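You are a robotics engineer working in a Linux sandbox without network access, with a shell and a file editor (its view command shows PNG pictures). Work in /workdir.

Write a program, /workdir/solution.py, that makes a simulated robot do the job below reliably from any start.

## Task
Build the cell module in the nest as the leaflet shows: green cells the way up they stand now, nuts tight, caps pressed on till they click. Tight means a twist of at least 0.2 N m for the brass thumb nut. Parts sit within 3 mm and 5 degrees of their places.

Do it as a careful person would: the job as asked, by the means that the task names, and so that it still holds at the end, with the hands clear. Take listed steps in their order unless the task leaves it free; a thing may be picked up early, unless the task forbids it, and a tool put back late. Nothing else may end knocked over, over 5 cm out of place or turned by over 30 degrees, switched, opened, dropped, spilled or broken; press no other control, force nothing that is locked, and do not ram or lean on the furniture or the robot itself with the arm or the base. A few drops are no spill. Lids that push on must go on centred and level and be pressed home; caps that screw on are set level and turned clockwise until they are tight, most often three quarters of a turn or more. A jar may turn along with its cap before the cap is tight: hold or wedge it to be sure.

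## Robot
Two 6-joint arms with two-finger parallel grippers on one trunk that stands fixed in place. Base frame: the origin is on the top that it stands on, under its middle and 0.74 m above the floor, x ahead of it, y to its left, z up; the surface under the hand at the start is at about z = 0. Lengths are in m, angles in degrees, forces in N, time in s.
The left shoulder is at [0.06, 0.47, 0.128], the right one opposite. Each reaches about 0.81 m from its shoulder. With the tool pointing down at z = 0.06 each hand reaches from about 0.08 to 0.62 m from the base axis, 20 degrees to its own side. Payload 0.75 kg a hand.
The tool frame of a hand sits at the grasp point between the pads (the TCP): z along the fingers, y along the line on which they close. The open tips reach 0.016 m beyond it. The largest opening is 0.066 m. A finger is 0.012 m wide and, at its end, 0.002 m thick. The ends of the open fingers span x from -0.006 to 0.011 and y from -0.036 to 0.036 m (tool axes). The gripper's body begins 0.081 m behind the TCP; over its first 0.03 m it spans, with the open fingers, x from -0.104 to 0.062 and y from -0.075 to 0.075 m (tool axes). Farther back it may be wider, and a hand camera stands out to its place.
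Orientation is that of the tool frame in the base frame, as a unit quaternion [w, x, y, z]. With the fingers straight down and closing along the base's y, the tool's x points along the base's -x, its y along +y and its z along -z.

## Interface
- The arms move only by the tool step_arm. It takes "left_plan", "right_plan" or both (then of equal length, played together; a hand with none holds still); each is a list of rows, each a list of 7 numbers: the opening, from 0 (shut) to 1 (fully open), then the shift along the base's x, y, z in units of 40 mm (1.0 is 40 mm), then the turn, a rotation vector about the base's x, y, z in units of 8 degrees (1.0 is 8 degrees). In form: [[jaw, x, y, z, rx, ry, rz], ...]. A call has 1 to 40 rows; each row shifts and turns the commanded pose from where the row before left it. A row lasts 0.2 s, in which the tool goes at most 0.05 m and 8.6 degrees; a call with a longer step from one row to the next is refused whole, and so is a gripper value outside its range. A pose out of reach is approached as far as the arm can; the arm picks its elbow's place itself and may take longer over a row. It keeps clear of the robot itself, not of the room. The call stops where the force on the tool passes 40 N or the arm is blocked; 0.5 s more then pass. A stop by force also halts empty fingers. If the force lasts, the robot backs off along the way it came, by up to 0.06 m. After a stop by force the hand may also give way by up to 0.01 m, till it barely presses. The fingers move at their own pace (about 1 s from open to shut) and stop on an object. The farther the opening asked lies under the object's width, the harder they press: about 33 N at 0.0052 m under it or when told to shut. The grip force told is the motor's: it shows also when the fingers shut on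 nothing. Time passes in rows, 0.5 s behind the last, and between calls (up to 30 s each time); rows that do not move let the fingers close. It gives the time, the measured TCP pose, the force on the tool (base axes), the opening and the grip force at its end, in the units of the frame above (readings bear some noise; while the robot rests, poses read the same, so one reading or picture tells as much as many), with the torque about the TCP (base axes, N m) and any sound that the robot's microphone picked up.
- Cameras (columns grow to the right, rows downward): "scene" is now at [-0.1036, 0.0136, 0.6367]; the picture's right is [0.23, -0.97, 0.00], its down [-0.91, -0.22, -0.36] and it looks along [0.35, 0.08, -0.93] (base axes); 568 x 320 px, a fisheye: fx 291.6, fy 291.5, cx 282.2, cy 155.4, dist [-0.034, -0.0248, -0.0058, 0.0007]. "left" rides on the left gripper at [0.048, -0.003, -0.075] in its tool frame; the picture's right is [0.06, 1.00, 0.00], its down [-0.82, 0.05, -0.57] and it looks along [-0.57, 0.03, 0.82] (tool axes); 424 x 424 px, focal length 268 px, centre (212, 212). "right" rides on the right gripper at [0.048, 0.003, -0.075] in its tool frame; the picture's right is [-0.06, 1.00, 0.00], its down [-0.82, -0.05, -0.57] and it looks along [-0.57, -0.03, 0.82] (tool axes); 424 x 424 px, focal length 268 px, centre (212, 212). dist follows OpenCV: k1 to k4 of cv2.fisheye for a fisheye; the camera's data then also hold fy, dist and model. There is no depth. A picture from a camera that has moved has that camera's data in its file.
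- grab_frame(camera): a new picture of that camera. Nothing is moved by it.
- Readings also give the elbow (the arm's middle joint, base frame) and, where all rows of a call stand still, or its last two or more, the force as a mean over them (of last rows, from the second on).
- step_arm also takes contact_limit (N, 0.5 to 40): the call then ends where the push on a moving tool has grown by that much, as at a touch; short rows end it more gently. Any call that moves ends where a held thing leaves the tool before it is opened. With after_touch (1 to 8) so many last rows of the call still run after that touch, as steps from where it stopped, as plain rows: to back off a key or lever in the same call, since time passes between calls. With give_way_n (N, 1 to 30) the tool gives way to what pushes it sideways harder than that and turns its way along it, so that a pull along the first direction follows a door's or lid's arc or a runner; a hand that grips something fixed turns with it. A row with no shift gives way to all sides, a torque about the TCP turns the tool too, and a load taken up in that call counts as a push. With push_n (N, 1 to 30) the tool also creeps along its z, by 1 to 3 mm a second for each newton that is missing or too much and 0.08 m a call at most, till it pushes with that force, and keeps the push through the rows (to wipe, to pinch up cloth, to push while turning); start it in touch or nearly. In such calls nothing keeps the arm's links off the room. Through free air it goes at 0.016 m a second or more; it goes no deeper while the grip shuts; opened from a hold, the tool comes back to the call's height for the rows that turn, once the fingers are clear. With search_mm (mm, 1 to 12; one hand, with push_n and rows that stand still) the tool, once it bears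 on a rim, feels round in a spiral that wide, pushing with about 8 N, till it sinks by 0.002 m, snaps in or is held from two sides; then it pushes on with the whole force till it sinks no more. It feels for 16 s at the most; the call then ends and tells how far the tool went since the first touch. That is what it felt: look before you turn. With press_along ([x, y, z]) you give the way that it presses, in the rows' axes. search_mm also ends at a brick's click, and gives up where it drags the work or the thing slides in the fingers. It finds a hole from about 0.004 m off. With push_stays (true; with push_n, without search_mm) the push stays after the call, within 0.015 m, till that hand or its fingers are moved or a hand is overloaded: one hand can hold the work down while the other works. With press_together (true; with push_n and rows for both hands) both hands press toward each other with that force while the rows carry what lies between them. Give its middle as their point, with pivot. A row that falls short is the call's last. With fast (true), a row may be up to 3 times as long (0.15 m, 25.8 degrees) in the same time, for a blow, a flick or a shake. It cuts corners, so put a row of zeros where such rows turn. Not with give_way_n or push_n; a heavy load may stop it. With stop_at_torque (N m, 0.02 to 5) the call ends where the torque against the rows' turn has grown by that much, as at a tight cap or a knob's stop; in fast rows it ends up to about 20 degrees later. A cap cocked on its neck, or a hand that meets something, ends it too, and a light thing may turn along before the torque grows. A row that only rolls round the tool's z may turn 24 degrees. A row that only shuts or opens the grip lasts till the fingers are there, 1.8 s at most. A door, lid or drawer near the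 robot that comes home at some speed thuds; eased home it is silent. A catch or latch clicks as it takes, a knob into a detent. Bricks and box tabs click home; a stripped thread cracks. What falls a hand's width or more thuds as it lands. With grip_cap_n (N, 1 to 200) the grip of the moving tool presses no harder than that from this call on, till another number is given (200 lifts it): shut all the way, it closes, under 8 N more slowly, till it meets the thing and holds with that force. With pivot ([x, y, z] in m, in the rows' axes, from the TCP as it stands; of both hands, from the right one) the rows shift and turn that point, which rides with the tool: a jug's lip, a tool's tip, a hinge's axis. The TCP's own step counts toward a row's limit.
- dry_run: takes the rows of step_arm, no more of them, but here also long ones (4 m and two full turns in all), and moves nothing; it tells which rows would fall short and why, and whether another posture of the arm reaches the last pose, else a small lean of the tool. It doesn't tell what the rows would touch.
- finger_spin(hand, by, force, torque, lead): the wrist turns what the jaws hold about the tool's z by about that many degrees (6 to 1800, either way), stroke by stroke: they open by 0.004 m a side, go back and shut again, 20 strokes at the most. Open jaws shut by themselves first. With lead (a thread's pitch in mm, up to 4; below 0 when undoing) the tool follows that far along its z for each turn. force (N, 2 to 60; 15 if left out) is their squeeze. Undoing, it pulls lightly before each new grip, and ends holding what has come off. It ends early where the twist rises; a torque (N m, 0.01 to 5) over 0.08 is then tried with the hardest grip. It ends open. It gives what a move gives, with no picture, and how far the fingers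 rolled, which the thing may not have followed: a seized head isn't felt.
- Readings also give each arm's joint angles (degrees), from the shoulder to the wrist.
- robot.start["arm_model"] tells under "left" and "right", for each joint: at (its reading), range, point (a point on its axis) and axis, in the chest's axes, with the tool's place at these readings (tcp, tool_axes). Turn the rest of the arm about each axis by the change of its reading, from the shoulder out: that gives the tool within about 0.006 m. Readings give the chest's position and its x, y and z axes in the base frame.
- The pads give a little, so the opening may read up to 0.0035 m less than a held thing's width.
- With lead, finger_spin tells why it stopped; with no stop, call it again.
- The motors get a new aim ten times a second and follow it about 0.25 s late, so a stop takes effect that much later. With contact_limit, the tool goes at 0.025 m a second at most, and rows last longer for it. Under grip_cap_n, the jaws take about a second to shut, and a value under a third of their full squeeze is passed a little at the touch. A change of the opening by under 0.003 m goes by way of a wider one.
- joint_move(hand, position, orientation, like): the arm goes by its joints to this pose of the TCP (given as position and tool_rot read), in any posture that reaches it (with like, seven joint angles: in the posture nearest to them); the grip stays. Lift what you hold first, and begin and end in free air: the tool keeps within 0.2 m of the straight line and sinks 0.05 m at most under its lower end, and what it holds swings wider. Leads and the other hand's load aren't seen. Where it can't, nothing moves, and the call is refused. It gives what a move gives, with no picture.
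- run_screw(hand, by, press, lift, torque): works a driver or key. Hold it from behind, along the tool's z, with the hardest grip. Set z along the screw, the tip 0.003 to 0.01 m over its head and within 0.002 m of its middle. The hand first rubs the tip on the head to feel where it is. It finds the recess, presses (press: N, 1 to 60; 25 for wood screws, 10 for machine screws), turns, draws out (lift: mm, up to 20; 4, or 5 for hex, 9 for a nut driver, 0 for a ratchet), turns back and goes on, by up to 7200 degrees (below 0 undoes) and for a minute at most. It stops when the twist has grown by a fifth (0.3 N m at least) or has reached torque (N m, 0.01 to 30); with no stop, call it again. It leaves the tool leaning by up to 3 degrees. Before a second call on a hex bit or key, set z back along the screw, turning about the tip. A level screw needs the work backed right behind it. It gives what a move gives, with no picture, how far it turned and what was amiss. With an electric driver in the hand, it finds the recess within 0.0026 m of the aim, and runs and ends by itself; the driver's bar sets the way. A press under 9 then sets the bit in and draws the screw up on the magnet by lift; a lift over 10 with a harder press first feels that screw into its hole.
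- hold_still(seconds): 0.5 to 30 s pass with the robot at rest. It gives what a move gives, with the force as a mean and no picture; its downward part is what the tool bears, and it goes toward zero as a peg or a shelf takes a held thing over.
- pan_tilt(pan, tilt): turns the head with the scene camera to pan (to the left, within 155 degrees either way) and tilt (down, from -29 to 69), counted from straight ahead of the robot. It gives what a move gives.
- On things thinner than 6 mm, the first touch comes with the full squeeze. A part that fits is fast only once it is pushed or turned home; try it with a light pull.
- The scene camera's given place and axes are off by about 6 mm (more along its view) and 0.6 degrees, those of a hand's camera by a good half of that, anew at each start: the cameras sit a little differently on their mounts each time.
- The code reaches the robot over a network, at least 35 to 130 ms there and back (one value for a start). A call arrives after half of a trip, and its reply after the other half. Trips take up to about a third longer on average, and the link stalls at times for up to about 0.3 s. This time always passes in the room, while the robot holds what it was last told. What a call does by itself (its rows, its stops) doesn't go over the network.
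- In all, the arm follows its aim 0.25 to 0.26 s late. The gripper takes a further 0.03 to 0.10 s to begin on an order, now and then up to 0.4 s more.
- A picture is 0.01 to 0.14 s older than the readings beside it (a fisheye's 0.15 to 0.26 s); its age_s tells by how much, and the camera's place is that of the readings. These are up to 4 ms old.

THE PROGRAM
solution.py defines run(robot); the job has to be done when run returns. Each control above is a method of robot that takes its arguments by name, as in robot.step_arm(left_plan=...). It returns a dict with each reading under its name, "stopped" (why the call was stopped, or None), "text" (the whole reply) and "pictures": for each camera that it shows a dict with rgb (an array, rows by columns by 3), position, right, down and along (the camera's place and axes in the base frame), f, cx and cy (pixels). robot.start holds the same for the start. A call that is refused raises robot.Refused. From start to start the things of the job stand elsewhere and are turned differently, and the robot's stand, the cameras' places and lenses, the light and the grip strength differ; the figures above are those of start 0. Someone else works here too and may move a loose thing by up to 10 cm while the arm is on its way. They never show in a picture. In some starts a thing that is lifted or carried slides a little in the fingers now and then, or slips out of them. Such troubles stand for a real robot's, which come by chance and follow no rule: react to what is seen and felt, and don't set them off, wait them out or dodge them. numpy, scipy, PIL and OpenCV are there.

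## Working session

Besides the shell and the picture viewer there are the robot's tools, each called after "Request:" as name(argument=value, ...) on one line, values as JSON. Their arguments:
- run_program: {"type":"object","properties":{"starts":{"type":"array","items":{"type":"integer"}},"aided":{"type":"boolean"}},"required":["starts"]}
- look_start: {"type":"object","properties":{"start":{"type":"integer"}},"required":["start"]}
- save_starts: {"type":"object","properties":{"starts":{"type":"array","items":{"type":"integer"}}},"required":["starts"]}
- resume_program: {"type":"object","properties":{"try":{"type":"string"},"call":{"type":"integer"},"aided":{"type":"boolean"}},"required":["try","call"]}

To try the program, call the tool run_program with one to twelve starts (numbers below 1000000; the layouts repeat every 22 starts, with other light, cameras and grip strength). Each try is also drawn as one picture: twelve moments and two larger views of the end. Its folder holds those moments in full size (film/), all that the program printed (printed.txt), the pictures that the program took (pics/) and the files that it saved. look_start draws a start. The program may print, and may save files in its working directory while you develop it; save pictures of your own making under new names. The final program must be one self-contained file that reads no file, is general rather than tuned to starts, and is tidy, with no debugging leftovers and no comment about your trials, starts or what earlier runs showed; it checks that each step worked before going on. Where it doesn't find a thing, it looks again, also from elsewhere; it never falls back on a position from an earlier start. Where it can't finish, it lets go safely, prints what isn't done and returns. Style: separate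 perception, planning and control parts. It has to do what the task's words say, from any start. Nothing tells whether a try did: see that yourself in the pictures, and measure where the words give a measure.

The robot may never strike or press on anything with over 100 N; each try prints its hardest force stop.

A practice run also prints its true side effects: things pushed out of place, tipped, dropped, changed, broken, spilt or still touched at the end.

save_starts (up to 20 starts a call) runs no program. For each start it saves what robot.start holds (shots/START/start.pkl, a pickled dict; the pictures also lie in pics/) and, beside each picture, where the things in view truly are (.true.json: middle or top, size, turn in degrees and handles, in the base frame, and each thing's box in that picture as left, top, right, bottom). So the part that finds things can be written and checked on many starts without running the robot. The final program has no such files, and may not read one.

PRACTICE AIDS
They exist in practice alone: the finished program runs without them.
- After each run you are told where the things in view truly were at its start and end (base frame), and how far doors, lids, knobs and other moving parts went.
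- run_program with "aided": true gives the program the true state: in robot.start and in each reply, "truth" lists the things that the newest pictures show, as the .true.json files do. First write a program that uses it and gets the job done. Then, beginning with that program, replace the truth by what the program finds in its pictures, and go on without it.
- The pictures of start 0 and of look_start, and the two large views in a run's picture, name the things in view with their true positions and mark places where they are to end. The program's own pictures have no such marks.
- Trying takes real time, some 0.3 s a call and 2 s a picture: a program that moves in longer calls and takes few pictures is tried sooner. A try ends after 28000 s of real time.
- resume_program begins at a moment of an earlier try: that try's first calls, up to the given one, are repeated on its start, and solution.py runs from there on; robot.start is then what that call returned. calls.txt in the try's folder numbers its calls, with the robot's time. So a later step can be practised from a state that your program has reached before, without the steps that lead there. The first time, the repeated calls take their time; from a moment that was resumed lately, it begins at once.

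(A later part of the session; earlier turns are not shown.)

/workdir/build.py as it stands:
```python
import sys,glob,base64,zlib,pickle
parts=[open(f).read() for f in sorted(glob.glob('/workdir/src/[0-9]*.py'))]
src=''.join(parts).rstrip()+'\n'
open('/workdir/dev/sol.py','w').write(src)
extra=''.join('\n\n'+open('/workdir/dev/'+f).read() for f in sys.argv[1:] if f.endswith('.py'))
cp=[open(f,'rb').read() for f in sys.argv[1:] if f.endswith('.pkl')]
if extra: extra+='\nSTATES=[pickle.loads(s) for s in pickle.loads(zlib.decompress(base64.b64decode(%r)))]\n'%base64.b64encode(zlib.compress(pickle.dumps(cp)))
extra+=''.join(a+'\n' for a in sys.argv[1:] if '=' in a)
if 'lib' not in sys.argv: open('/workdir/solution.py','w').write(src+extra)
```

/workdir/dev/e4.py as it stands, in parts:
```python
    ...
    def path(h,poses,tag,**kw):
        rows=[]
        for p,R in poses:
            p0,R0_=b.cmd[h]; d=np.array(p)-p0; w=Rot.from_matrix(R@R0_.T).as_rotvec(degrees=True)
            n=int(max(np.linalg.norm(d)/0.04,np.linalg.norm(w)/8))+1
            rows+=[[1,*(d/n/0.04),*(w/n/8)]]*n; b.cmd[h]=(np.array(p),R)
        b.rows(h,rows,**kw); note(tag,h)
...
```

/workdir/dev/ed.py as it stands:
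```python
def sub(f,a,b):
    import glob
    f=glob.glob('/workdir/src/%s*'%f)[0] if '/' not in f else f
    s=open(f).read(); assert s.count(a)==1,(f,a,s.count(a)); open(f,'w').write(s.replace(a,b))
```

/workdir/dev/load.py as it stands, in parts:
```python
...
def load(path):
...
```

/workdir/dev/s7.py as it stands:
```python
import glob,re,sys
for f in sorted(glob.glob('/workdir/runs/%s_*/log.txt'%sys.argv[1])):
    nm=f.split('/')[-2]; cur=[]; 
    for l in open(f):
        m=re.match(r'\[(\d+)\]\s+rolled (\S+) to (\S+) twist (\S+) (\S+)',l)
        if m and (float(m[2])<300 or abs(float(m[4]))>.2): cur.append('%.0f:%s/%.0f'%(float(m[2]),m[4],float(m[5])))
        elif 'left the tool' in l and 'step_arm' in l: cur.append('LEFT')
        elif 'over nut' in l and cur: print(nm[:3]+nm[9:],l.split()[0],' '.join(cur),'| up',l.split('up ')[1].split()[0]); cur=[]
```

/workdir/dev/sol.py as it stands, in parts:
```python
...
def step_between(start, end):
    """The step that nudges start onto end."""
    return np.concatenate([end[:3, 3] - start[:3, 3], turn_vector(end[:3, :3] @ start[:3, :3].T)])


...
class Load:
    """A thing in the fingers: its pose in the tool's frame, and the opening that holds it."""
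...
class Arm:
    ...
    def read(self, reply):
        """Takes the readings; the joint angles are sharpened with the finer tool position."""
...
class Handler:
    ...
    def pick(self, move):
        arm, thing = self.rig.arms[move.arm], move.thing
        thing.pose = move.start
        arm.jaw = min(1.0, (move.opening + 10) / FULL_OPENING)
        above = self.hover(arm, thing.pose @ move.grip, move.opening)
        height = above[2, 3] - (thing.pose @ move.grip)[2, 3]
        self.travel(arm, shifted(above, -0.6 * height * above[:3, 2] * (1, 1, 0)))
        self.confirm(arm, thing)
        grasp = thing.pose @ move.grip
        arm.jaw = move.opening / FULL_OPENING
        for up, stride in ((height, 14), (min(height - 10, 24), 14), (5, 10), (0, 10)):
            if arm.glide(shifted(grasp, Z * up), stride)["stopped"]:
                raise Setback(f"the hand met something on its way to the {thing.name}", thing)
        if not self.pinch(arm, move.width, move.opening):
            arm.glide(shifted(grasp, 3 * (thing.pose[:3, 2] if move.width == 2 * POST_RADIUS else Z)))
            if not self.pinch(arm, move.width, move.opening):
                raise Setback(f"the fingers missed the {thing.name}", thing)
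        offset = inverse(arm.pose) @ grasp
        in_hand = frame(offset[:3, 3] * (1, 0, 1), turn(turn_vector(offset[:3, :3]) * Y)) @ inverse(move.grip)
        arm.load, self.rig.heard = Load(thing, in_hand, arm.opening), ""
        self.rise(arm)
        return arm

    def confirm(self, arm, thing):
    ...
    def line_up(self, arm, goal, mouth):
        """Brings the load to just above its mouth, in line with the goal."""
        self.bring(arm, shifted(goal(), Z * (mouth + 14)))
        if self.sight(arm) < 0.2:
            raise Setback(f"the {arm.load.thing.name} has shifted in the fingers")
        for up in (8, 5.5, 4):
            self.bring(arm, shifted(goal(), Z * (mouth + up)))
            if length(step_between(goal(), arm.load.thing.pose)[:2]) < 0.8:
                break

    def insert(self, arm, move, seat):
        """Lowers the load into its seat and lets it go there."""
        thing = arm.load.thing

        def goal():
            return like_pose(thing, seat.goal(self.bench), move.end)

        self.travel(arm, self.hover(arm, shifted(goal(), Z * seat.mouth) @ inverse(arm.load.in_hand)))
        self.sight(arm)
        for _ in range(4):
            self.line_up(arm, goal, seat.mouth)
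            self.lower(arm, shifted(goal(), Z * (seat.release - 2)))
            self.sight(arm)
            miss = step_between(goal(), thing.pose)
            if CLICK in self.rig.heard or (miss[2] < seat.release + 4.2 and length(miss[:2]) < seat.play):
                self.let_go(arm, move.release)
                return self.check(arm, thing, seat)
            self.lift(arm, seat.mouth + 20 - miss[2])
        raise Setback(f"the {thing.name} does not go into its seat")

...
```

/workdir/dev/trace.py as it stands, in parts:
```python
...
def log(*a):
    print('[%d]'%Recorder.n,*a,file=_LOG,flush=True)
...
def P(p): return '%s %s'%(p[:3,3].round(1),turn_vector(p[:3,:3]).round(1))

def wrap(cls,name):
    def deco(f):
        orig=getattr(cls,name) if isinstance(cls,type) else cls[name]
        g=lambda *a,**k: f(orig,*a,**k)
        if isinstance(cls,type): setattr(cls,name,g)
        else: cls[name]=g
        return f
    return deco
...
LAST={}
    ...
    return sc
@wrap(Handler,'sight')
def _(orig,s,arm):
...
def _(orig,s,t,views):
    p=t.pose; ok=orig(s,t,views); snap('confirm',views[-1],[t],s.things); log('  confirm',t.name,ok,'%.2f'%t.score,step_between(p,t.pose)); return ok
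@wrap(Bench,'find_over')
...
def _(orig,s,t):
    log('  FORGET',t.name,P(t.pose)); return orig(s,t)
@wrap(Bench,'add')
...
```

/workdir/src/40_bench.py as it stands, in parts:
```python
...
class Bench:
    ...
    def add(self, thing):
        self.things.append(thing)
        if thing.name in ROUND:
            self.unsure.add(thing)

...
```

```bash
cd /workdir && python - <<'E'
import sys; sys.path.insert(0,'/workdir/dev')
from ed import sub
sub('60','''has shifted in the fingers")''','''has shifted in the fingers", arm.load.thing)''')
sub('60','''does not go into its seat")''','''does not go into its seat", thing)''')
sub('60','''        arm.load, self.rig.heard = Load(thing, in_hand, arm.opening), ""
''','''        arm.load, self.rig.heard = Load(thing, in_hand, arm.opening), ""
        if thing.name == "cell" and thing.tilt > 15:
            self.bench.unsure.add(thing)
''')
s=open('dev/trace.py').read()
s=s.replace("""@wrap(Handler,'sight')""","""@wrap(globals(),'conformity')
def _(orig,views,things,scene):
    sc=orig(views,things,scene); LAST['conf']=sc
    return sc
@wrap(Handler,'sight')""").replace("""'%.2f'%t.score,step_between(p,t.pose))""","""'%.2f'%LAST['conf'].max(),'first %.2f'%LAST['conf'][0],step_between(p,t.pose))""").replace("""    log('  FORGET',t.name,P(t.pose)); return orig(s,t)""","""    if t in s.things: log('  FORGET',t.name,P(t.pose))
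    return orig(s,t)""")
open('dev/trace.py','w').write(s)
E
python build.py trace.py MAXCALLS=1500 && cp -r src bak/src_10 && cat src/45_planning.py; cat dev/dg.sh
```

```text
# ======================================================================================
# Planning: clearances, grips and ways
# ======================================================================================

# Grades of room round the fingers: their gap to the thing, their margin to others, the cost.
ROOM = ((7.0, 4.5, 0.0), (4.5, 3.0, 0.7), (2.5, 1.5, 3.0))
BODY_MARGIN, BODY_CLEARANCE, TIP_CLEARANCE = 10.5, 4.0, 1.2
HOVER_RISE, HOVER_CLEARANCE = 45.0, 18.0
HOP_COST = 5.0
LEG_SHIFT, LEG_TURN = 32.0, 6.0
SIGHT_ANGLE = 21.0

# The robot keeps a hand out of about these balls on its stand's axis: height and radius.
STAND_BALLS = ((0, 132), (167, 32))


def finger_points(heights, spacing):
    """Points round both fingers at these tool z, and the side (1 or -1) of each."""
    sections = np.array([(z, *xs, *ys) for z, xs, ys in FINGER[::-1]])
    points = []
    for z in heights:
        x0, x1, y0, y1 = (np.interp(z, sections[:, 0], column) for column in sections.T[1:])
        xs, ys = (np.linspace(a, b, 1 + math.ceil((b - a) / spacing)) for a, b in ((x0, x1), (y0, y1)))
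        points += [(x, y, z) for x in xs for y in ys if x in (x0, x1) or y in (y0, y1)]
    return np.vstack([points, np.multiply(points, (1, -1, 1))]), np.repeat([1, -1], len(points))


TIP_POINTS = finger_points((16, 13, 10, 6, 1, -5, -12, -20, -28), 6.5)
ROOT_POINTS = finger_points((-40, -52, -64), 15.0)
PALM_POINTS = surface(PALM, 17.0)
FOREARM_POINTS = surface(FOREARM_SHAPE.solids, 25.0)


def opened(fingers, openings):
    points, sides = fingers
    return points + np.multiply.outer(np.multiply.outer(openings, sides / 2), Y)


def hand_points(opening):
    return np.vstack([opened(TIP_POINTS, opening), opened(ROOT_POINTS, opening), PALM_POINTS])


@functools.cache
def hand_tree(opening):
    return KDTree(hand_points(opening))


def stand_gap(model, tools, opening):
    """For some tool poses, how far the hand is outside the room that is kept free round its stand."""
    gaps = []
    for z, radius in STAND_BALLS:
        middles = np.einsum("ni,nij->nj", (*model.shoulder[:2], z) - tools[:, :3, 3], tools[:, :3, :3])
        gaps.append(hand_tree(opening).query(middles, distance_upper_bound=radius + 30)[0] - radius)
    return np.min(gaps, axis=0)


def hovering(pose, points, terrain):
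    """The pose raised until the points are well clear of everything."""
    return shifted(pose, Z * max(HOVER_RISE, HOVER_CLEARANCE - terrain.clearance(pose, points, BODY_MARGIN)))


class Grips:
    """Ways to hold a thing: tool poses in its frame, with the width between the pads, a cost,
    and by how much the line of closing may slope."""

    def __init__(self, tools, widths, costs, slopes):
        self.tools, self.widths, self.costs, self.slopes = map(np.array, (tools, widths, costs, slopes))


def pinches(name):
    """Where a thing may be pinched: the point, the line of closing, the width, how far the
    fingertips reach beyond the point, and a cost."""
    if name == "cell":
        return [(z * Z, Y, 2 * CELL_RADIUS, beyond, cost) for z, beyond, cost in
                ((56, 9, 0), (59, 6, 0.5), (59, 4, 3), (45, 6, 2), (33, 6, 2), (12, 6, 3), (33, 3, 5))]
    if name == "nut":
        return [(z * Z, Y, 2 * NUT_RADIUS, beyond, cost) for z, beyond, cost in ((9, 5, 0), (10, 3.5, 1.5), (9, 2, 4))]
    if name.endswith("cap"):
        return [(z * Z, Y, 2 * CAP_RADIUS, beyond, cost) for z, beyond, cost in ((11, 6, 0), (12, 3.5, 0.7), (7, 3.5, 1))]
    if name == "carrier":
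        return (slab_pinches((0, -12, 12, -28, 28, -50, 50), CARRIER_WIDE, ((23, 7, 0),))
                + edge_pinches((0,), CARRIER_WIDE, CARRIER_TOP))
    if name == "plate":
        return (slab_pinches((0, -12, 12, -28, 28, -50, 50, -75, 75), CARRIER_WIDE, ((6, 3.5, 0), (7.5, 3, 1), (4, 3.5, 1)))
                + edge_pinches((0, -40, 40), CARRIER_WIDE, PLATE_TOP))
    posts = [(POST_X * X + z * Z, turn(Z * yaw) @ Y, 2 * POST_RADIUS, beyond, cost + abs(math.sin(math.radians(yaw))))
             for yaw in range(0, 360, 15) for z, beyond, cost in ((17.5, 4.5, 0), (19, 3.5, 0.7))]
    return (posts + slab_pinches((8, -30, 30), BAR_WIDE, ((2.5, 3, 3), (1, 2, 4)))
            + edge_pinches((8, -30, 30), BAR_WIDE, BAR_TOP))


def slab_pinches(xs, wide, depths):
    return [(x * X + z * Z, side * Y, wide, beyond, cost + abs(x) / 12)
            for x in xs for side in (-1, 1) for z, beyond, cost in depths]


def edge_pinches(xs, wide, thick):
    """Pinches across the thickness of a slab, for when it stands on a long edge."""
    return [(np.array([x, edge * (wide / 2 - 4), thick / 2]), side * Z, thick, 4, 4 + abs(x) / 12)
            for x in xs for edge in (-1, 1) for side in (-1, 1)]


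@functools.cache
def grips_of(name):
    """The grips from all sides at which the hand is clear of the thing itself. Those at which
    the fingers would catch on it if they came a little too low cost more."""
    own, grips = Obstacles([make(name, np.eye(4))]), []
    for point, closing, width, beyond, cost in pinches(name):
        fingers = opened(TIP_POINTS, width + 2)
        body = np.vstack([opened(ROOT_POINTS, width + 7), PALM_POINTS])
        across = -Y * np.sign(point[1]) if closing[2] else -Z
        for spin in np.arange(-40, 41, 20) if closing[2] else np.arange(-180, 180, 7.5 if name in ROUND else 10):
            approach = turn(closing * spin) @ across
            tool = frame(point, np.column_stack([np.cross(closing, approach), closing, approach]))
            tool = tool @ frame((0 if name == "nut" else -PAD_X, 0, beyond - TIP))
            if own.gaps(carry(tool, fingers), 3).min() > 0.3 and own.gaps(carry(tool, body), 9).min() > 8:
                catching = own.gaps(carry(tool, fingers) + 3 * across, 3).min() < 0.3
                grips.append((tool, width, cost + 2 * catching, 48 if closing[2] else 33))
    return Grips(*zip(*grips))


def likenesses(name, pose):
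    """The poses in which a thing looks and fits the same as in this one."""
    if name in ROUND:
        across = np.cross(Z, pose[:3, 2])
        spin = yaw_of(across @ pose[:3, :3]) if length(across) > 0.05 else 0
        return np.array([pose @ level(0, 0, 0, spin + yaw) for yaw in range(0, 360, 15)])
    return np.array([pose @ level(0, 0, 0, yaw) for yaw in ((0,) if name.endswith("bar") else (0, 180))])


def posture_cost(model, tools, rises, opening=FULL_OPENING):
    """How awkward some tool poses are for an arm that must also hover above them."""
    above = tools.copy()
    above[:, 2, 3] += rises
    joints = model.joints(above)
    costs = (2.5 * ramp(joints[:, 2], 70, 28) ** 2 + ramp(joints[:, 4], 45, 15) + ramp(joints[:, 4], 105, 122)
             + (joints[:, 3] / 110) ** 2 + (joints[:, 5] / 190) ** 4)
    gaps = np.min([stand_gap(model, poses, opening) for poses in (tools, (tools + above) / 2, above)], axis=0)
    costs += np.where(gaps > -14, 12 * ramp(gaps, 16, -14) ** 1.5, np.inf)
    for pose in model.shunned:
        alike = np.einsum("nij,ij->n", tools[:, :3, :3], pose[:3, :3]) > 1 + 2 * math.cos(math.radians(25))
        costs += 2.5 * (alike & (length(tools[:, :2, 3] - pose[:2, 3]) < 50))
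    steady = np.abs(joints - model.joints(tools)).max(1) < 45
    return np.where(model.reaches(tools) & model.reaches(above) & steady, costs, np.inf)


class Site:
    """A thing's pose, and for each arm and grip what it costs to hold the thing there."""

    def __init__(self, name, poses, grips, others, models, most_lean=82):
        self.poses, self.grips = poses, grips
        tools = poses[:, None] @ grips.tools
        lean, roll = angle_between(tools[..., :3, 2], -Z), np.abs(angle_between(tools[..., :3, 1], Z) - 90)
        usable = (lean < most_lean) & (roll < grips.slopes)
        usable[usable] = np.any([model.reaches(tools[usable]) for model in models], axis=0)
        self.gaps, costs = np.zeros(usable.shape), np.full((len(models), *usable.shape), np.inf)
        if usable.any():
            terrain = Terrain(others, poses[0, :3, 3])
            widths = np.broadcast_to(grips.widths, usable.shape)[usable]
            self.gaps[usable], room, rises = self.room(terrain, tools[usable], widths)
            rises = np.maximum(rises, hovering(poses[0], SHAPES[name].points, terrain)[2, 3] - poses[0, 2, 3])
            common = room + (lean[usable] / 40) ** 2 + np.minimum(roll[usable] / 8, 2.2) ** 2
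            opening = min(round(np.median(widths)) + 14, FULL_OPENING)
            for number, model in enumerate(models):
                costs[number][usable] = common + posture_cost(model, tools[usable], rises, opening)
        self.best, self.costs = costs.argmin(1), costs.min(1) + grips.costs / 2

    @staticmethod
    def room(terrain, tools, widths):
        """For each tool pose: the fingers' gap, the cost of the room there, and the rise to hover."""
        body = np.minimum(terrain.clearance(tools, PALM_POINTS, BODY_MARGIN),
                          terrain.clearance(tools, opened(ROOT_POINTS, widths + 8), BODY_MARGIN))
        gaps, costs = np.zeros(len(tools)), np.full(len(tools), np.inf)
        for gap, margin, cost in ROOM:
            rest = np.flatnonzero(np.isinf(costs) & (body > BODY_CLEARANCE))
            fingers = opened(TIP_POINTS, np.minimum(widths[rest] + 2 * gap, FULL_OPENING))
            free = rest[terrain.clearance(tools[rest], fingers, margin) > TIP_CLEARANCE]
            gaps[free], costs[free] = gap, cost
        lowest = np.minimum(body, terrain.clearance(tools, opened(TIP_POINTS, widths + 8), BODY_MARGIN))
        return gaps, costs + ramp(body, 20, BODY_CLEARANCE), np.maximum(HOVER_RISE, HOVER_CLEARANCE - lowest)

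    def choice(self, arm, grip):
        """The likeness of the pose that suits an arm and a grip, and the fingers' opening there."""
        best = self.best[arm, grip]
        return self.poses[best], min(self.grips.widths[grip] + 2 * self.gaps[best, grip], FULL_OPENING)


class Move:
    """One carry of a thing, from a site to another, and the cost of the route that it begins."""

    def __init__(self, thing, source, target, cost, final):
        costs = source.costs + target.costs
        self.arm, grip = np.unravel_index(costs.argmin(), costs.shape)
        self.thing, self.cost, self.final = thing, cost, final
        self.grip, self.width = source.grips.tools[grip], source.grips.widths[grip]
        self.start, self.opening = source.choice(self.arm, grip)
        self.end, self.release = target.choice(self.arm, grip)


def free_spots(things, radius, count):
    """Places on the bench with room for a thing, the most central first."""
    terrain = Terrain(things)
    room = cv2.distanceTransform((terrain.heights == 0).astype(np.uint8), cv2.DIST_L2, 5) * terrain.chart.step
    places = terrain.chart.points(0)
    within = (places[..., 0] > 50 + radius / 2) & (places[..., 0] < 440) & (np.abs(places[..., 1] + 50) < 330)
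    scores = np.minimum(room - radius, 45) / 45 - length((places - (170, 0, 0)) * (0.7, 1, 1)) / 350 + 2
    found = peaks(np.where(within & (room > radius + 12), scores, 0)[None], terrain.chart, 0, 75)
    return [np.array([x, y, 0]) for _, _, x, y in found[:count]]


def resting_poses(thing, others):
    """Poses in which a thing can be put down on the bench for a new grip. A flat thing that has
    to be turned over may be let go on an edge, from where it tips onto its underside."""
    ways_up = [np.eye(3)]
    if thing.tilt > 45:
        ways_up.append(thing.resting_axes)
        if thing.name in ROUND:
            ways_up.append(on_its_side(0))
        else:
            ways_up += [turn(axis * tilt) for axis in (X, -X, Y, -Y) for tilt in (35, 52)]
    ways_up = [turn(Z * yaw) @ axes for axes in ways_up
               for yaw in range(0, 360, 360 if thing.name in ROUND and abs(axes[2, 2]) > 0.99 else 45)]
    radius = length((thing.shape.corners - thing.shape.centre) * (1, 1, thing.tilt > 45)).max()
    spots = free_spots(others, radius, max(3, 40 // (len(ways_up) + 3)))
    return [thing.laid(spot, axes).pose for spot in spots for axes in ways_up]


def plan_rest(load, others, model):
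    """The pose in which an arm best puts down its load, and the fingers' opening there."""
    thing = load.thing
    grips, stable = Grips([inverse(load.in_hand)], [load.opening + 1], [0], [60]), resting_poses(thing, others)
    for poses in (stable, [thing.laid(pose[:3, 3] * (1, 1, 0), thing.pose[:3, :3]).pose for pose in stable]):
        sites = [Site(thing.name, likenesses(thing.name, pose), grips, others, [model]) for pose in poses]
        usable = [site for site in sites if site.costs.min() < np.inf]
        if usable:
            return min(usable, key=lambda site: site.costs.min()).choice(0, 0)
    return None


def plan_move(bench, things, goal, models, to_come=()):
    """The first carry of the cheapest route that takes one of the things to the goal, if need be
    by way of the bench. Without a goal, it ends upright on the bench, clear also of the things to
    come. Hops that leave a thing the same way up cost more each time, so that they come to an end."""
    name, grips = things[0].name, grips_of(things[0].name)

    def site(pose, others, **options):
        return Site(name, likenesses(name, pose), grips, others, models, **options)

    def best_move(targets, remaining):
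        costs = np.array([target.costs.ravel() for target in targets])
        routes = np.array([(costs + source.costs.ravel()).min(1) + remaining for source in sources])
        first, second = np.unravel_index(routes.argmin(), routes.shape)
        return Move(things[first], sources[first], targets[second], routes.min(), targets[second] in seats)

    sources = [site(thing.pose, bench.without(thing)) for thing in things]
    if min(source.costs.min() for source in sources) == np.inf:
        return None
    seats = [] if goal is None else [site(goal, bench.without(things[0]), most_lean=52 if name == "cell" else 36)]
    moves = [best_move(seats, 0)] if seats else []
    if not moves or moves[0].cost > 1.6 * HOP_COST:
        awkward = max(things, key=lambda thing: thing.tilt)
        others = [*bench.without(awkward), *to_come]
        stops = [site(pose, others) for pose in resting_poses(awkward, [*bench.things, *to_come])]
        same_way_up = np.array([abs(angle_between(stop.poses[0, :3, 2], Z) - awkward.tilt) < 20 for stop in stops])
        moves += [best_move(stops, remaining_costs(stops, seats) + 1.5 * bench.hops[name] * same_way_up)] if stops else []
    return min((move for move in moves if move.cost < np.inf), key=lambda move: move.cost, default=None)


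def remaining_costs(stops, seats):
    """For each stop on the bench, the cost of getting the thing upright and from there into its seat."""
    tilts = np.array([angle_between(stop.poses[0, :3, 2], Z) for stop in stops])
    costs, tipping = np.array([stop.costs.ravel() for stop in stops]), (tilts > 1) & (tilts < 60)
    remaining = np.where(tilts < 60, tilts / 15, np.inf)
    for seat in seats:
        remaining = HOP_COST + np.where(tipping, remaining + 1, (costs + seat.costs.ravel()).min(1))
    for _ in range(2):
        onward = (costs + (costs + remaining[:, None]).min(0)).min(1) + HOP_COST
        remaining = np.where(tipping, remaining, np.minimum(remaining, onward))
    return remaining


def plan_reach(point, models):
    """The arm and the tool pose that best reach straight down to a point."""
    tools = np.array([frame(point, tool_axes(heading)) for heading in range(0, 360, 15)])
    costs = np.array([posture_cost(model, tools, HOVER_RISE) for model in models])
    arm, best = np.unravel_index(costs.argmin(), costs.shape)
    return arm, tools[best]


def plan_look(place, sights, things, models):
    """The arm and the tool pose from which a hand camera best sees a place, past its fingers.
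    Each sight is a heading, a tilt from the vertical, a distance and a cost. None if none will do."""
    terrain, obstacles, options = Terrain(things), Obstacles(things), []
    for (heading, tilt, distance, cost), (number, model) in itertools.product(sights, enumerate(models)):
        eye = place - distance * tool_axes(heading, tilt)[:, 2]
        tool = frame(eye, tool_axes(heading, tilt - SIGHT_ANGLE)) @ frame(-model.mount[:3, 3])
        if terrain.clearance(tool, hand_points(FULL_OPENING), BODY_MARGIN) > HOVER_CLEARANCE:
            cost += posture_cost(model, tool[None], 10)[0] + 3 * obstacles.hide(eye, place[None])[0]
            options.append((cost, number, tool))
    cost, number, tool = min(options, key=lambda option: option[0], default=(np.inf, 0, None))
    return (number, tool) if cost < np.inf else None


def sights_round(heading, distance):
    return [(heading + aside, tilt, distance, abs(aside) / 60 + abs(tilt - 28) / 30)
            for aside in range(-40, 41, 20) for tilt in (-15, 5, 18, 28)]


def sights_of_end(outward):
    """Sights of a face that looks along this direction."""
    sights = [(heading, tilt, distance) for heading in yaw_of(-outward) + np.arange(0, 360, 30)
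              for tilt in (15, 35, 50, 62) for distance in (150, 190, 240)]
    return [(*sight, 4 + 600 * tool_axes(*sight[:2])[:, 2] @ outward / sight[2]) for sight in sights]


def joint_leg(model, start, end):
    """Joint angles from start (left out) to end, in steps that fit into rows."""
    poses = [model.nominal(start + share * (end - start)) for share in np.linspace(0, 1, 7)]
    steps = np.array([step_between(a, b) for a, b in zip(poses, poses[1:])])
    count = max(1, math.ceil(6 * max(length(steps[:, :3]).max() / LEG_SHIFT, length(steps[:, 3:]).max() / LEG_TURN)))
    return np.linspace(start, end, count + 1)[1:]


def raised(model, joints, rise):
    """The joints with the tool higher: straight up if that is in reach, else by the shoulder."""
    pose = model.tool(joints)
    if model.reaches(shifted(pose, Z * rise)) and rise < 120:
        return model.joints(shifted(pose, Z * rise))
    radius = max(250, length(pose[:2, 3] - model.shoulder[:2]))
    return joints - np.eye(6)[1] * min(math.degrees(rise / radius), joints[1] - JOINT_LOW[1] - 5)


def plan_way(model, start, end, terrain, points):
    """Legs of joint angles on which the points (in the tool's frame) and the forearm pass
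    over the terrain, as low as they can; None if there is no such way."""
    if np.isnan(end).any():
        return None
    lowest = [carry(model.tool(joints), points)[:, 2].min() for joints in (start, end)]
    near = length(model.tool(start)[:2, 3] - model.tool(end)[:2, 3]) < 60
    for height in (0 if near else 80, 100, 125, 160, 200, 270, 350):
        stops = [start, *(raised(model, joints, height - low) if height > low + 2 else joints
                          for joints, low in zip((start, end), lowest)), end]
        across = np.linspace(stops[1], stops[2], 3 * len(joint_leg(model, stops[1], stops[2])) + 1)
        tools, forearms = np.array([(model.tool(joints), model.links(joints)[1]) for joints in across]).swapaxes(0, 1)
        if (terrain.clearance(tools, points, BODY_MARGIN).min() > 11
                and terrain.clearance(forearms, FOREARM_POINTS, 2 * BODY_MARGIN).min() > 11):
            return [joint_leg(model, a, b) for a, b in zip(stops, stops[1:]) if a is not b]
    return None


#!/bin/bash
for d in "$@"; do echo "== $d $(grep CHECKPOINT $d/log.txt | tail -1)"; grep -E "SETBACK|found|REFUSED|EVERY|NONE|Trace|crack|thud" $d/log.txt | sed 's/  */ /g; s/\[ /[/g' | cut -c1-${W:-100}; done
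```

Request:
run_program(starts=[14,17], aided=true)

```text
start 14: the program ran to its end; ended at 1347 s after 785 calls; force stops 0; side effects: none; picture: runs/035_start14/film.png
truly, at the start (base frame, m): black cell carrier middle [0.218, -0.272, 0.042], turned 0.0 degrees; green battery cell middle [0.528, 0.127, 0.033], turned -135.0 degrees; green battery cell middle [0.498, 0.21, 0.033], turned 102.0 degrees; green battery cell middle [0.106, 0.248, 0.033], turned -152.0 degrees; green battery cell middle [0.198, 0.24, 0.033], turned -129.0 degrees; green battery cell middle [0.092, 0.293, 0.033], turned -140.0 degrees; green battery cell middle [0.454, 0.216, 0.033], turned 18.0 degrees; green battery cell middle [0.166, 0.047, 0.033], turned 101.0 degrees; green battery cell middle [0.45, 0.284, 0.033], turned -80.0 degrees; green battery cell middle [0.214, 0.299, 0.033], turned -108.0 degrees; green battery cell middle [0.2, 0.128, 0.033], turned 45.0 degrees; green battery cell middle [0.389, 0.357, 0.033], turned 21.0 degrees; green battery cell middle [0.484, -0.015, 0.033], turned 7.0 degrees; black top plate middle [0.367, -0.263, 0.009], turned -86.0 degrees; aluminium busbar middle [0.441, -0.204, 0.011], turned 93.0 degrees; copper busbar middle [0.425, 0.074, 0.02], turned -17.0 degrees
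truly, at the end (base frame, m): black cell carrier middle [0.275, 0.0, 0.054], turned 90.0 degrees; green battery cell middle [0.262, -0.005, 0.049], turned -168.0 degrees; green battery cell middle [0.263, -0.049, 0.049], turned -29.0 degrees; green battery cell middle [0.263, 0.017, 0.049], turned -107.0 degrees; green battery cell middle [0.263, 0.061, 0.049], turned -64.0 degrees; green battery cell middle [0.263, -0.027, 0.049], turned 35.0 degrees; black top plate middle [0.275, 0.0, 0.08], turned -90.0 degrees; aluminium busbar middle [0.275, -0.049, 0.092], turned -90.0 degrees; copper busbar middle [0.275, 0.049, 0.092], turned 89.0 degrees; brass thumb nut middle [0.275, 0.084, 0.092], turned -103.0 degrees; red terminal cap middle [0.275, -0.036, 0.099], turned 178.0 degrees; brass thumb nut middle [0.275, -0.084, 0.092], turned 89.0 degrees; black terminal cap middle [0.275, 0.036, 0.099], turned -66.0 degrees; supply tray middle [0.335, 0.255, 0.011], turned -90.0 degrees; clipboard middle [0.585, 0.49, 0.009], turned -87.0 degrees
The module is built.

start 17: the program ran to its end; ended at 1299 s after 754 calls; force stops 0; side effects: none; picture: runs/035_start17/film.png
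truly, at the start (base frame, m): black cell carrier middle [0.078, -0.149, 0.042], turned -141.0 degrees; green battery cell middle [0.438, 0.403, 0.033], turned 74.0 degrees; green battery cell middle [0.279, 0.512, 0.033], turned -32.0 degrees; green battery cell middle [0.105, 0.253, 0.009], turned 3.0 degrees; green battery cell middle [0.458, 0.357, 0.033], turned -94.0 degrees; green battery cell middle [0.15, 0.328, 0.033], turned -116.0 degrees; green battery cell middle [0.422, 0.301, 0.033], turned 135.0 degrees; green battery cell middle [0.396, 0.405, 0.033], turned -48.0 degrees; green battery cell middle [0.163, 0.167, 0.033], turned 9.0 degrees; green battery cell middle [0.181, 0.489, 0.033], turned 131.0 degrees; green battery cell middle [0.45, 0.154, 0.033], turned -77.0 degrees; green battery cell middle [0.091, 0.321, 0.033], turned -113.0 degrees; green battery cell middle [0.152, 0.282, 0.033], turned 148.0 degrees; black top plate middle [0.246, -0.296, 0.009], turned 109.0 degrees; aluminium busbar middle [0.299, 0.107, 0.008], turned 90.0 degrees; copper busbar middle [0.381, 0.131, 0.025], turned -90.0 degrees
truly, at the end (base frame, m): black cell carrier middle [0.225, 0.1, 0.054], turned 90.0 degrees; green battery cell middle [0.213, 0.139, 0.049], turned 11.0 degrees; green battery cell middle [0.212, 0.095, 0.049], turned -119.0 degrees; green battery cell middle [0.213, 0.051, 0.049], turned -70.0 degrees; green battery cell middle [0.213, 0.161, 0.049], turned 113.0 degrees; green battery cell middle [0.238, 0.083, 0.049], turned -135.0 degrees; green battery cell middle [0.237, 0.04, 0.049], turned 81.0 degrees; green battery cell middle [0.212, 0.117, 0.049], turned -105.0 degrees; green battery cell middle [0.238, 0.128, 0.049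], turned 19.0 degrees; green battery cell middle [0.238, 0.15, 0.049], turned 74.0 degrees; green battery cell middle [0.212, 0.073, 0.049], turned -79.0 degrees; green battery cell middle [0.237, 0.106, 0.049], turned -104.0 degrees; green battery cell middle [0.237, 0.062, 0.049], turned 132.0 degrees; black top plate middle [0.225, 0.1, 0.08], turned 89.0 degrees; aluminium busbar middle [0.224, 0.052, 0.092], turned -91.0 degrees; copper busbar middle [0.226, 0.148, 0.092], turned 90.0 degrees
The module is built.
```

```bash
cd /workdir && bash dev/dg.sh runs/035_start14 runs/035_start17 | uniq -f1 -c; grep -hE "ENDS" runs/035_start14/log.txt runs/035_start17/log.txt | cut -c1-150; python dev/s7.py '035'; grep -c snap runs/035_start14/log.txt runs/035_start17/log.txt; grep -h "  confirm" runs/035_start1[47]/log.txt | awk '{for(i=1;i<=NF;i++) if($i=="first") print $(i-1), $(i+1), $3,$4}' | sort -n | head
```

```text
      1 == runs/035_start14 [785] CHECKPOINT end cpu 276
      1 [85] found red cap 0.76 [184. 45.3 5.8] [-5.9 36.4 3. ] tilt 37
      1 [85] found copper bar 0.83 [426.7 67.9 9. ] [-20.9 4. -17.7] tilt 21
      1 [269] SETBACK the cell slipped out of the fingers
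      1 [280] found cell 0.87 [465. 205.7 8.9] [100.1 42.6 -100.1] tilt 90
      1 [350] SETBACK the cell slipped out of the fingers
      1 [361] found cell 0.81 [426.9 212.2 8.9] [-30.5 86.2 30.5] tilt 90
      1 [587] SETBACK the nut slipped out of the fingers
      1 [597] found nut 0.59 [444.5 165.7 12.6] [-67.3 70.5 67.3] tilt 90
      1 [633] SETBACK the nut is not where it was
      1 [643] found nut 0.79 [165.6 -108. 0. ] [0. 0. -60.4] tilt 0
      1 == runs/035_start17 [754] CHECKPOINT end cpu 302
      1 [85] found cell 0.82 [104. 285.1 8.9] [67.1 70.7 -67.1] tilt 90
      1 [85] found nut 0.68 [285.6 224.3 3.2] [0.6 33. -2.2] tilt 33
      1 [85] found aluminium bar 0.78 [291.6 108.5 11.4] [82.7 83.4 59.6] tilt 109
      1 [89] SETBACK the arm fell short
      1 [106] SETBACK the cell is not where it was
      1 [115] found cell 0.85 [105.1 142.2 0. ] [0. 0. -0.1] tilt 0
      1 [141] found aluminium bar 0.79 [243.9 -94.4 -1.3] [-0.5 0. -37.3] tilt 0
      1 [704] SETBACK a pose is out of reach
[282]   ENDS cell [0.   0.35] [0. 1.]   [464.4 205.2   8.9] [ 99.7  42.9 -99.9]
[363]   ENDS cell [-0.67  0.  ] [1. 0.]   [427.  212.6   9.9] [-30.6  87.1  30.2]
[394]   ENDS cell [0.   0.53] [0. 1.]   [265.7 -50.7  17.3] [-0.1 -0.4 59.7]
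[479]   ENDS nut [0.   0.02] [0. 1.]   [445.5 152.    0. ] [-0.  -0.  61.7]
[481]   ENDS nut [0.   0.02] [0. 1.]   [128.   -5.6   0. ] [ 0.  -0.  -0.3]
[599]   ENDS nut [0.   0.02] [0. 1.]   [444.4 164.2  12.6] [-67.4  70.5  67.3]
[645]   ENDS nut [0.   0.01] [0. 1.]   [ 166.1 -107.6    0. ] [  0.   -0.  -60.4]
[724]   ENDS black cap [ 0.   -0.02] [0. 1.]   [478.9 -53.8   0. ] [ 0. -0.  0.]
[747]   ENDS red cap [0.   0.86] [0. 1.] turned  [195.7  47.2  19.3] [   0.5 -139.7    5.6]
[162]   ENDS cell [-0.58  0.  ] [0.52 0.  ]   [104.5 285.    9.8] [ 67.6  71.3 -66.7]
[164]   ENDS cell [0.   0.47] [0. 1.]   [105.  142.4   0. ] [ 0.   0.  -0.1]
[404]   ENDS cell [0.   0.43] [0. 1.]   [215.3  51.8  17.3] [  0.4   0.4 -59.6]
[492]   ENDS nut [0.   0.01] [0. 1.]   [142.8  66.9   0. ] [ 0. -0.  0.]
[494]   ENDS nut [0.   0.01] [0. 1.]   [286.7 224.4   4.5] [ 0.9 27.8 -2.7]
[691]   ENDS black cap [ 0.   -0.12] [0. 1.]   [417.5 -88.1   0. ] [ -0.    0.  179.4]
[735]   ENDS red cap [ 0.   -0.02] [0. 1.]   [ 308.6 -142.7    0. ] [ 0.  -0.  -0.1]
03514 [501] LEFT | up 10.7
03514 [565] 284:-0.19/26 -0:0.15/26 2:0.23/26 3:0.09/26 3:0.14/25 2:0.14/25 2:0.22/25 3:0.24/25 2:0.31/25 3:0.33/25 2:0.33/25 | up 1.0
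03514 [578] 11:-0.16/25 -0:0.15/25 1:0.33/25 3:0.33/25 3:0.23/25 1:0.43/25 | up 1.6
03514 [667] LEFT | up 10.0
03514 [722] 293:-0.15/25 -0:0.23/25 2:0.37/25 2:0.40/25 2:0.44/25 | up 3.6
03517 [572] 299:-0.25/26 -0:0.20/26 2:0.39/26 2:0.39/26 2:0.50/25 | up 2.4
03517 [678] -0:0.22/25 1:0.33/25 4:0.07/24 2:0.13/24 2:0.18/24 2:0.22/23 3:0.27/23 | up 3.6
03517 [688] 8:-0.30/25 -0:0.09/25 1:0.30/25 2:0.41/25 | up 4.7
runs/035_start14/log.txt:2
runs/035_start17/log.txt:2
0.10 0.07 nut False
0.31 0.31 cell False
0.49 0.49 carrier True
0.51 0.50 nut True
0.53 0.48 black cap
0.56 0.56 nut True
0.57 0.35 black cap
0.57 0.57 carrier True
0.57 0.57 nut True
0.58 0.56 red cap
```

View /workdir/runs/035_start17/film.png

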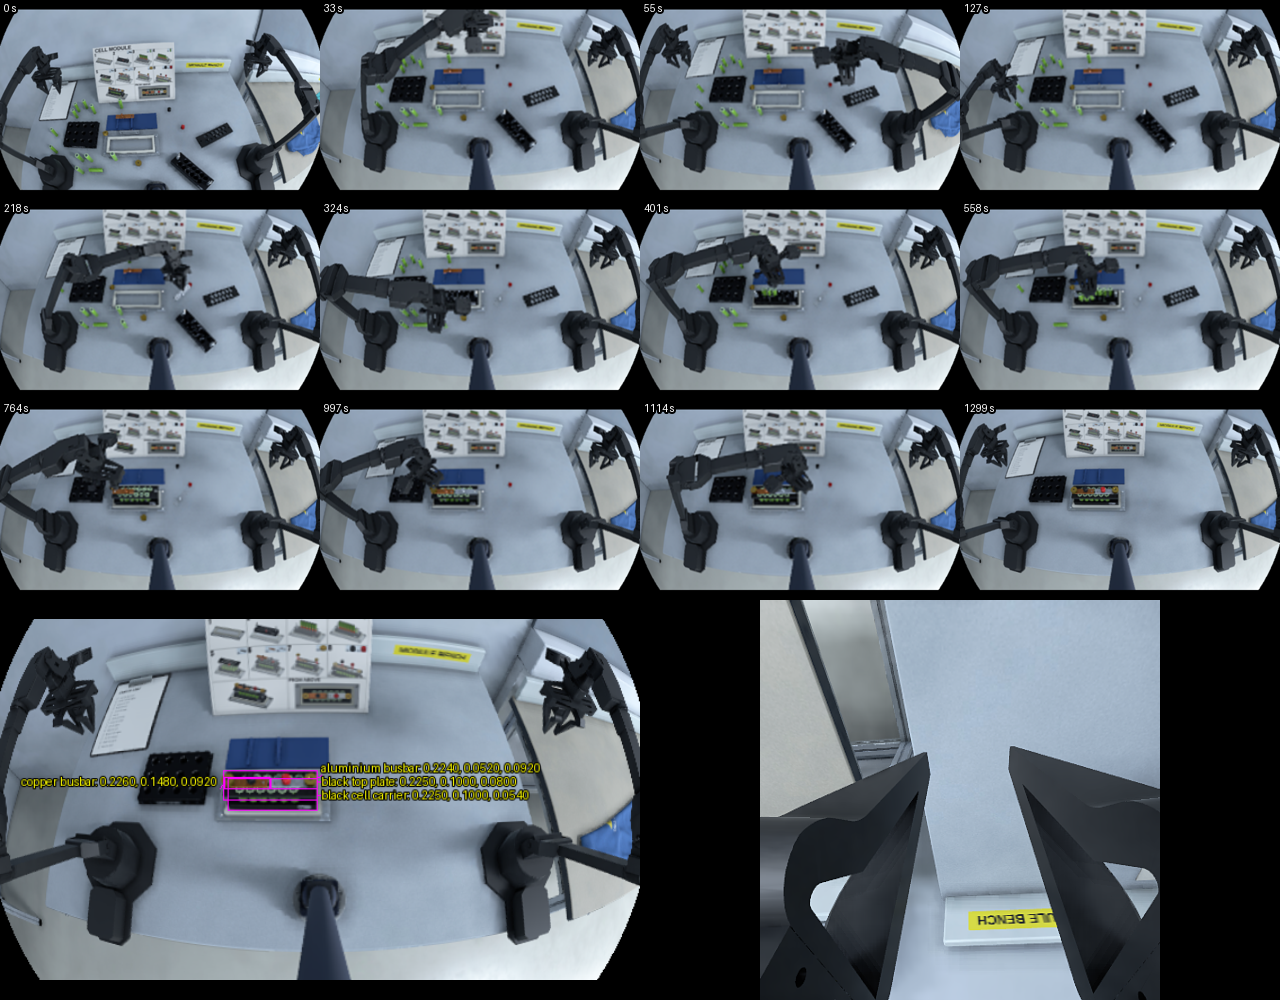

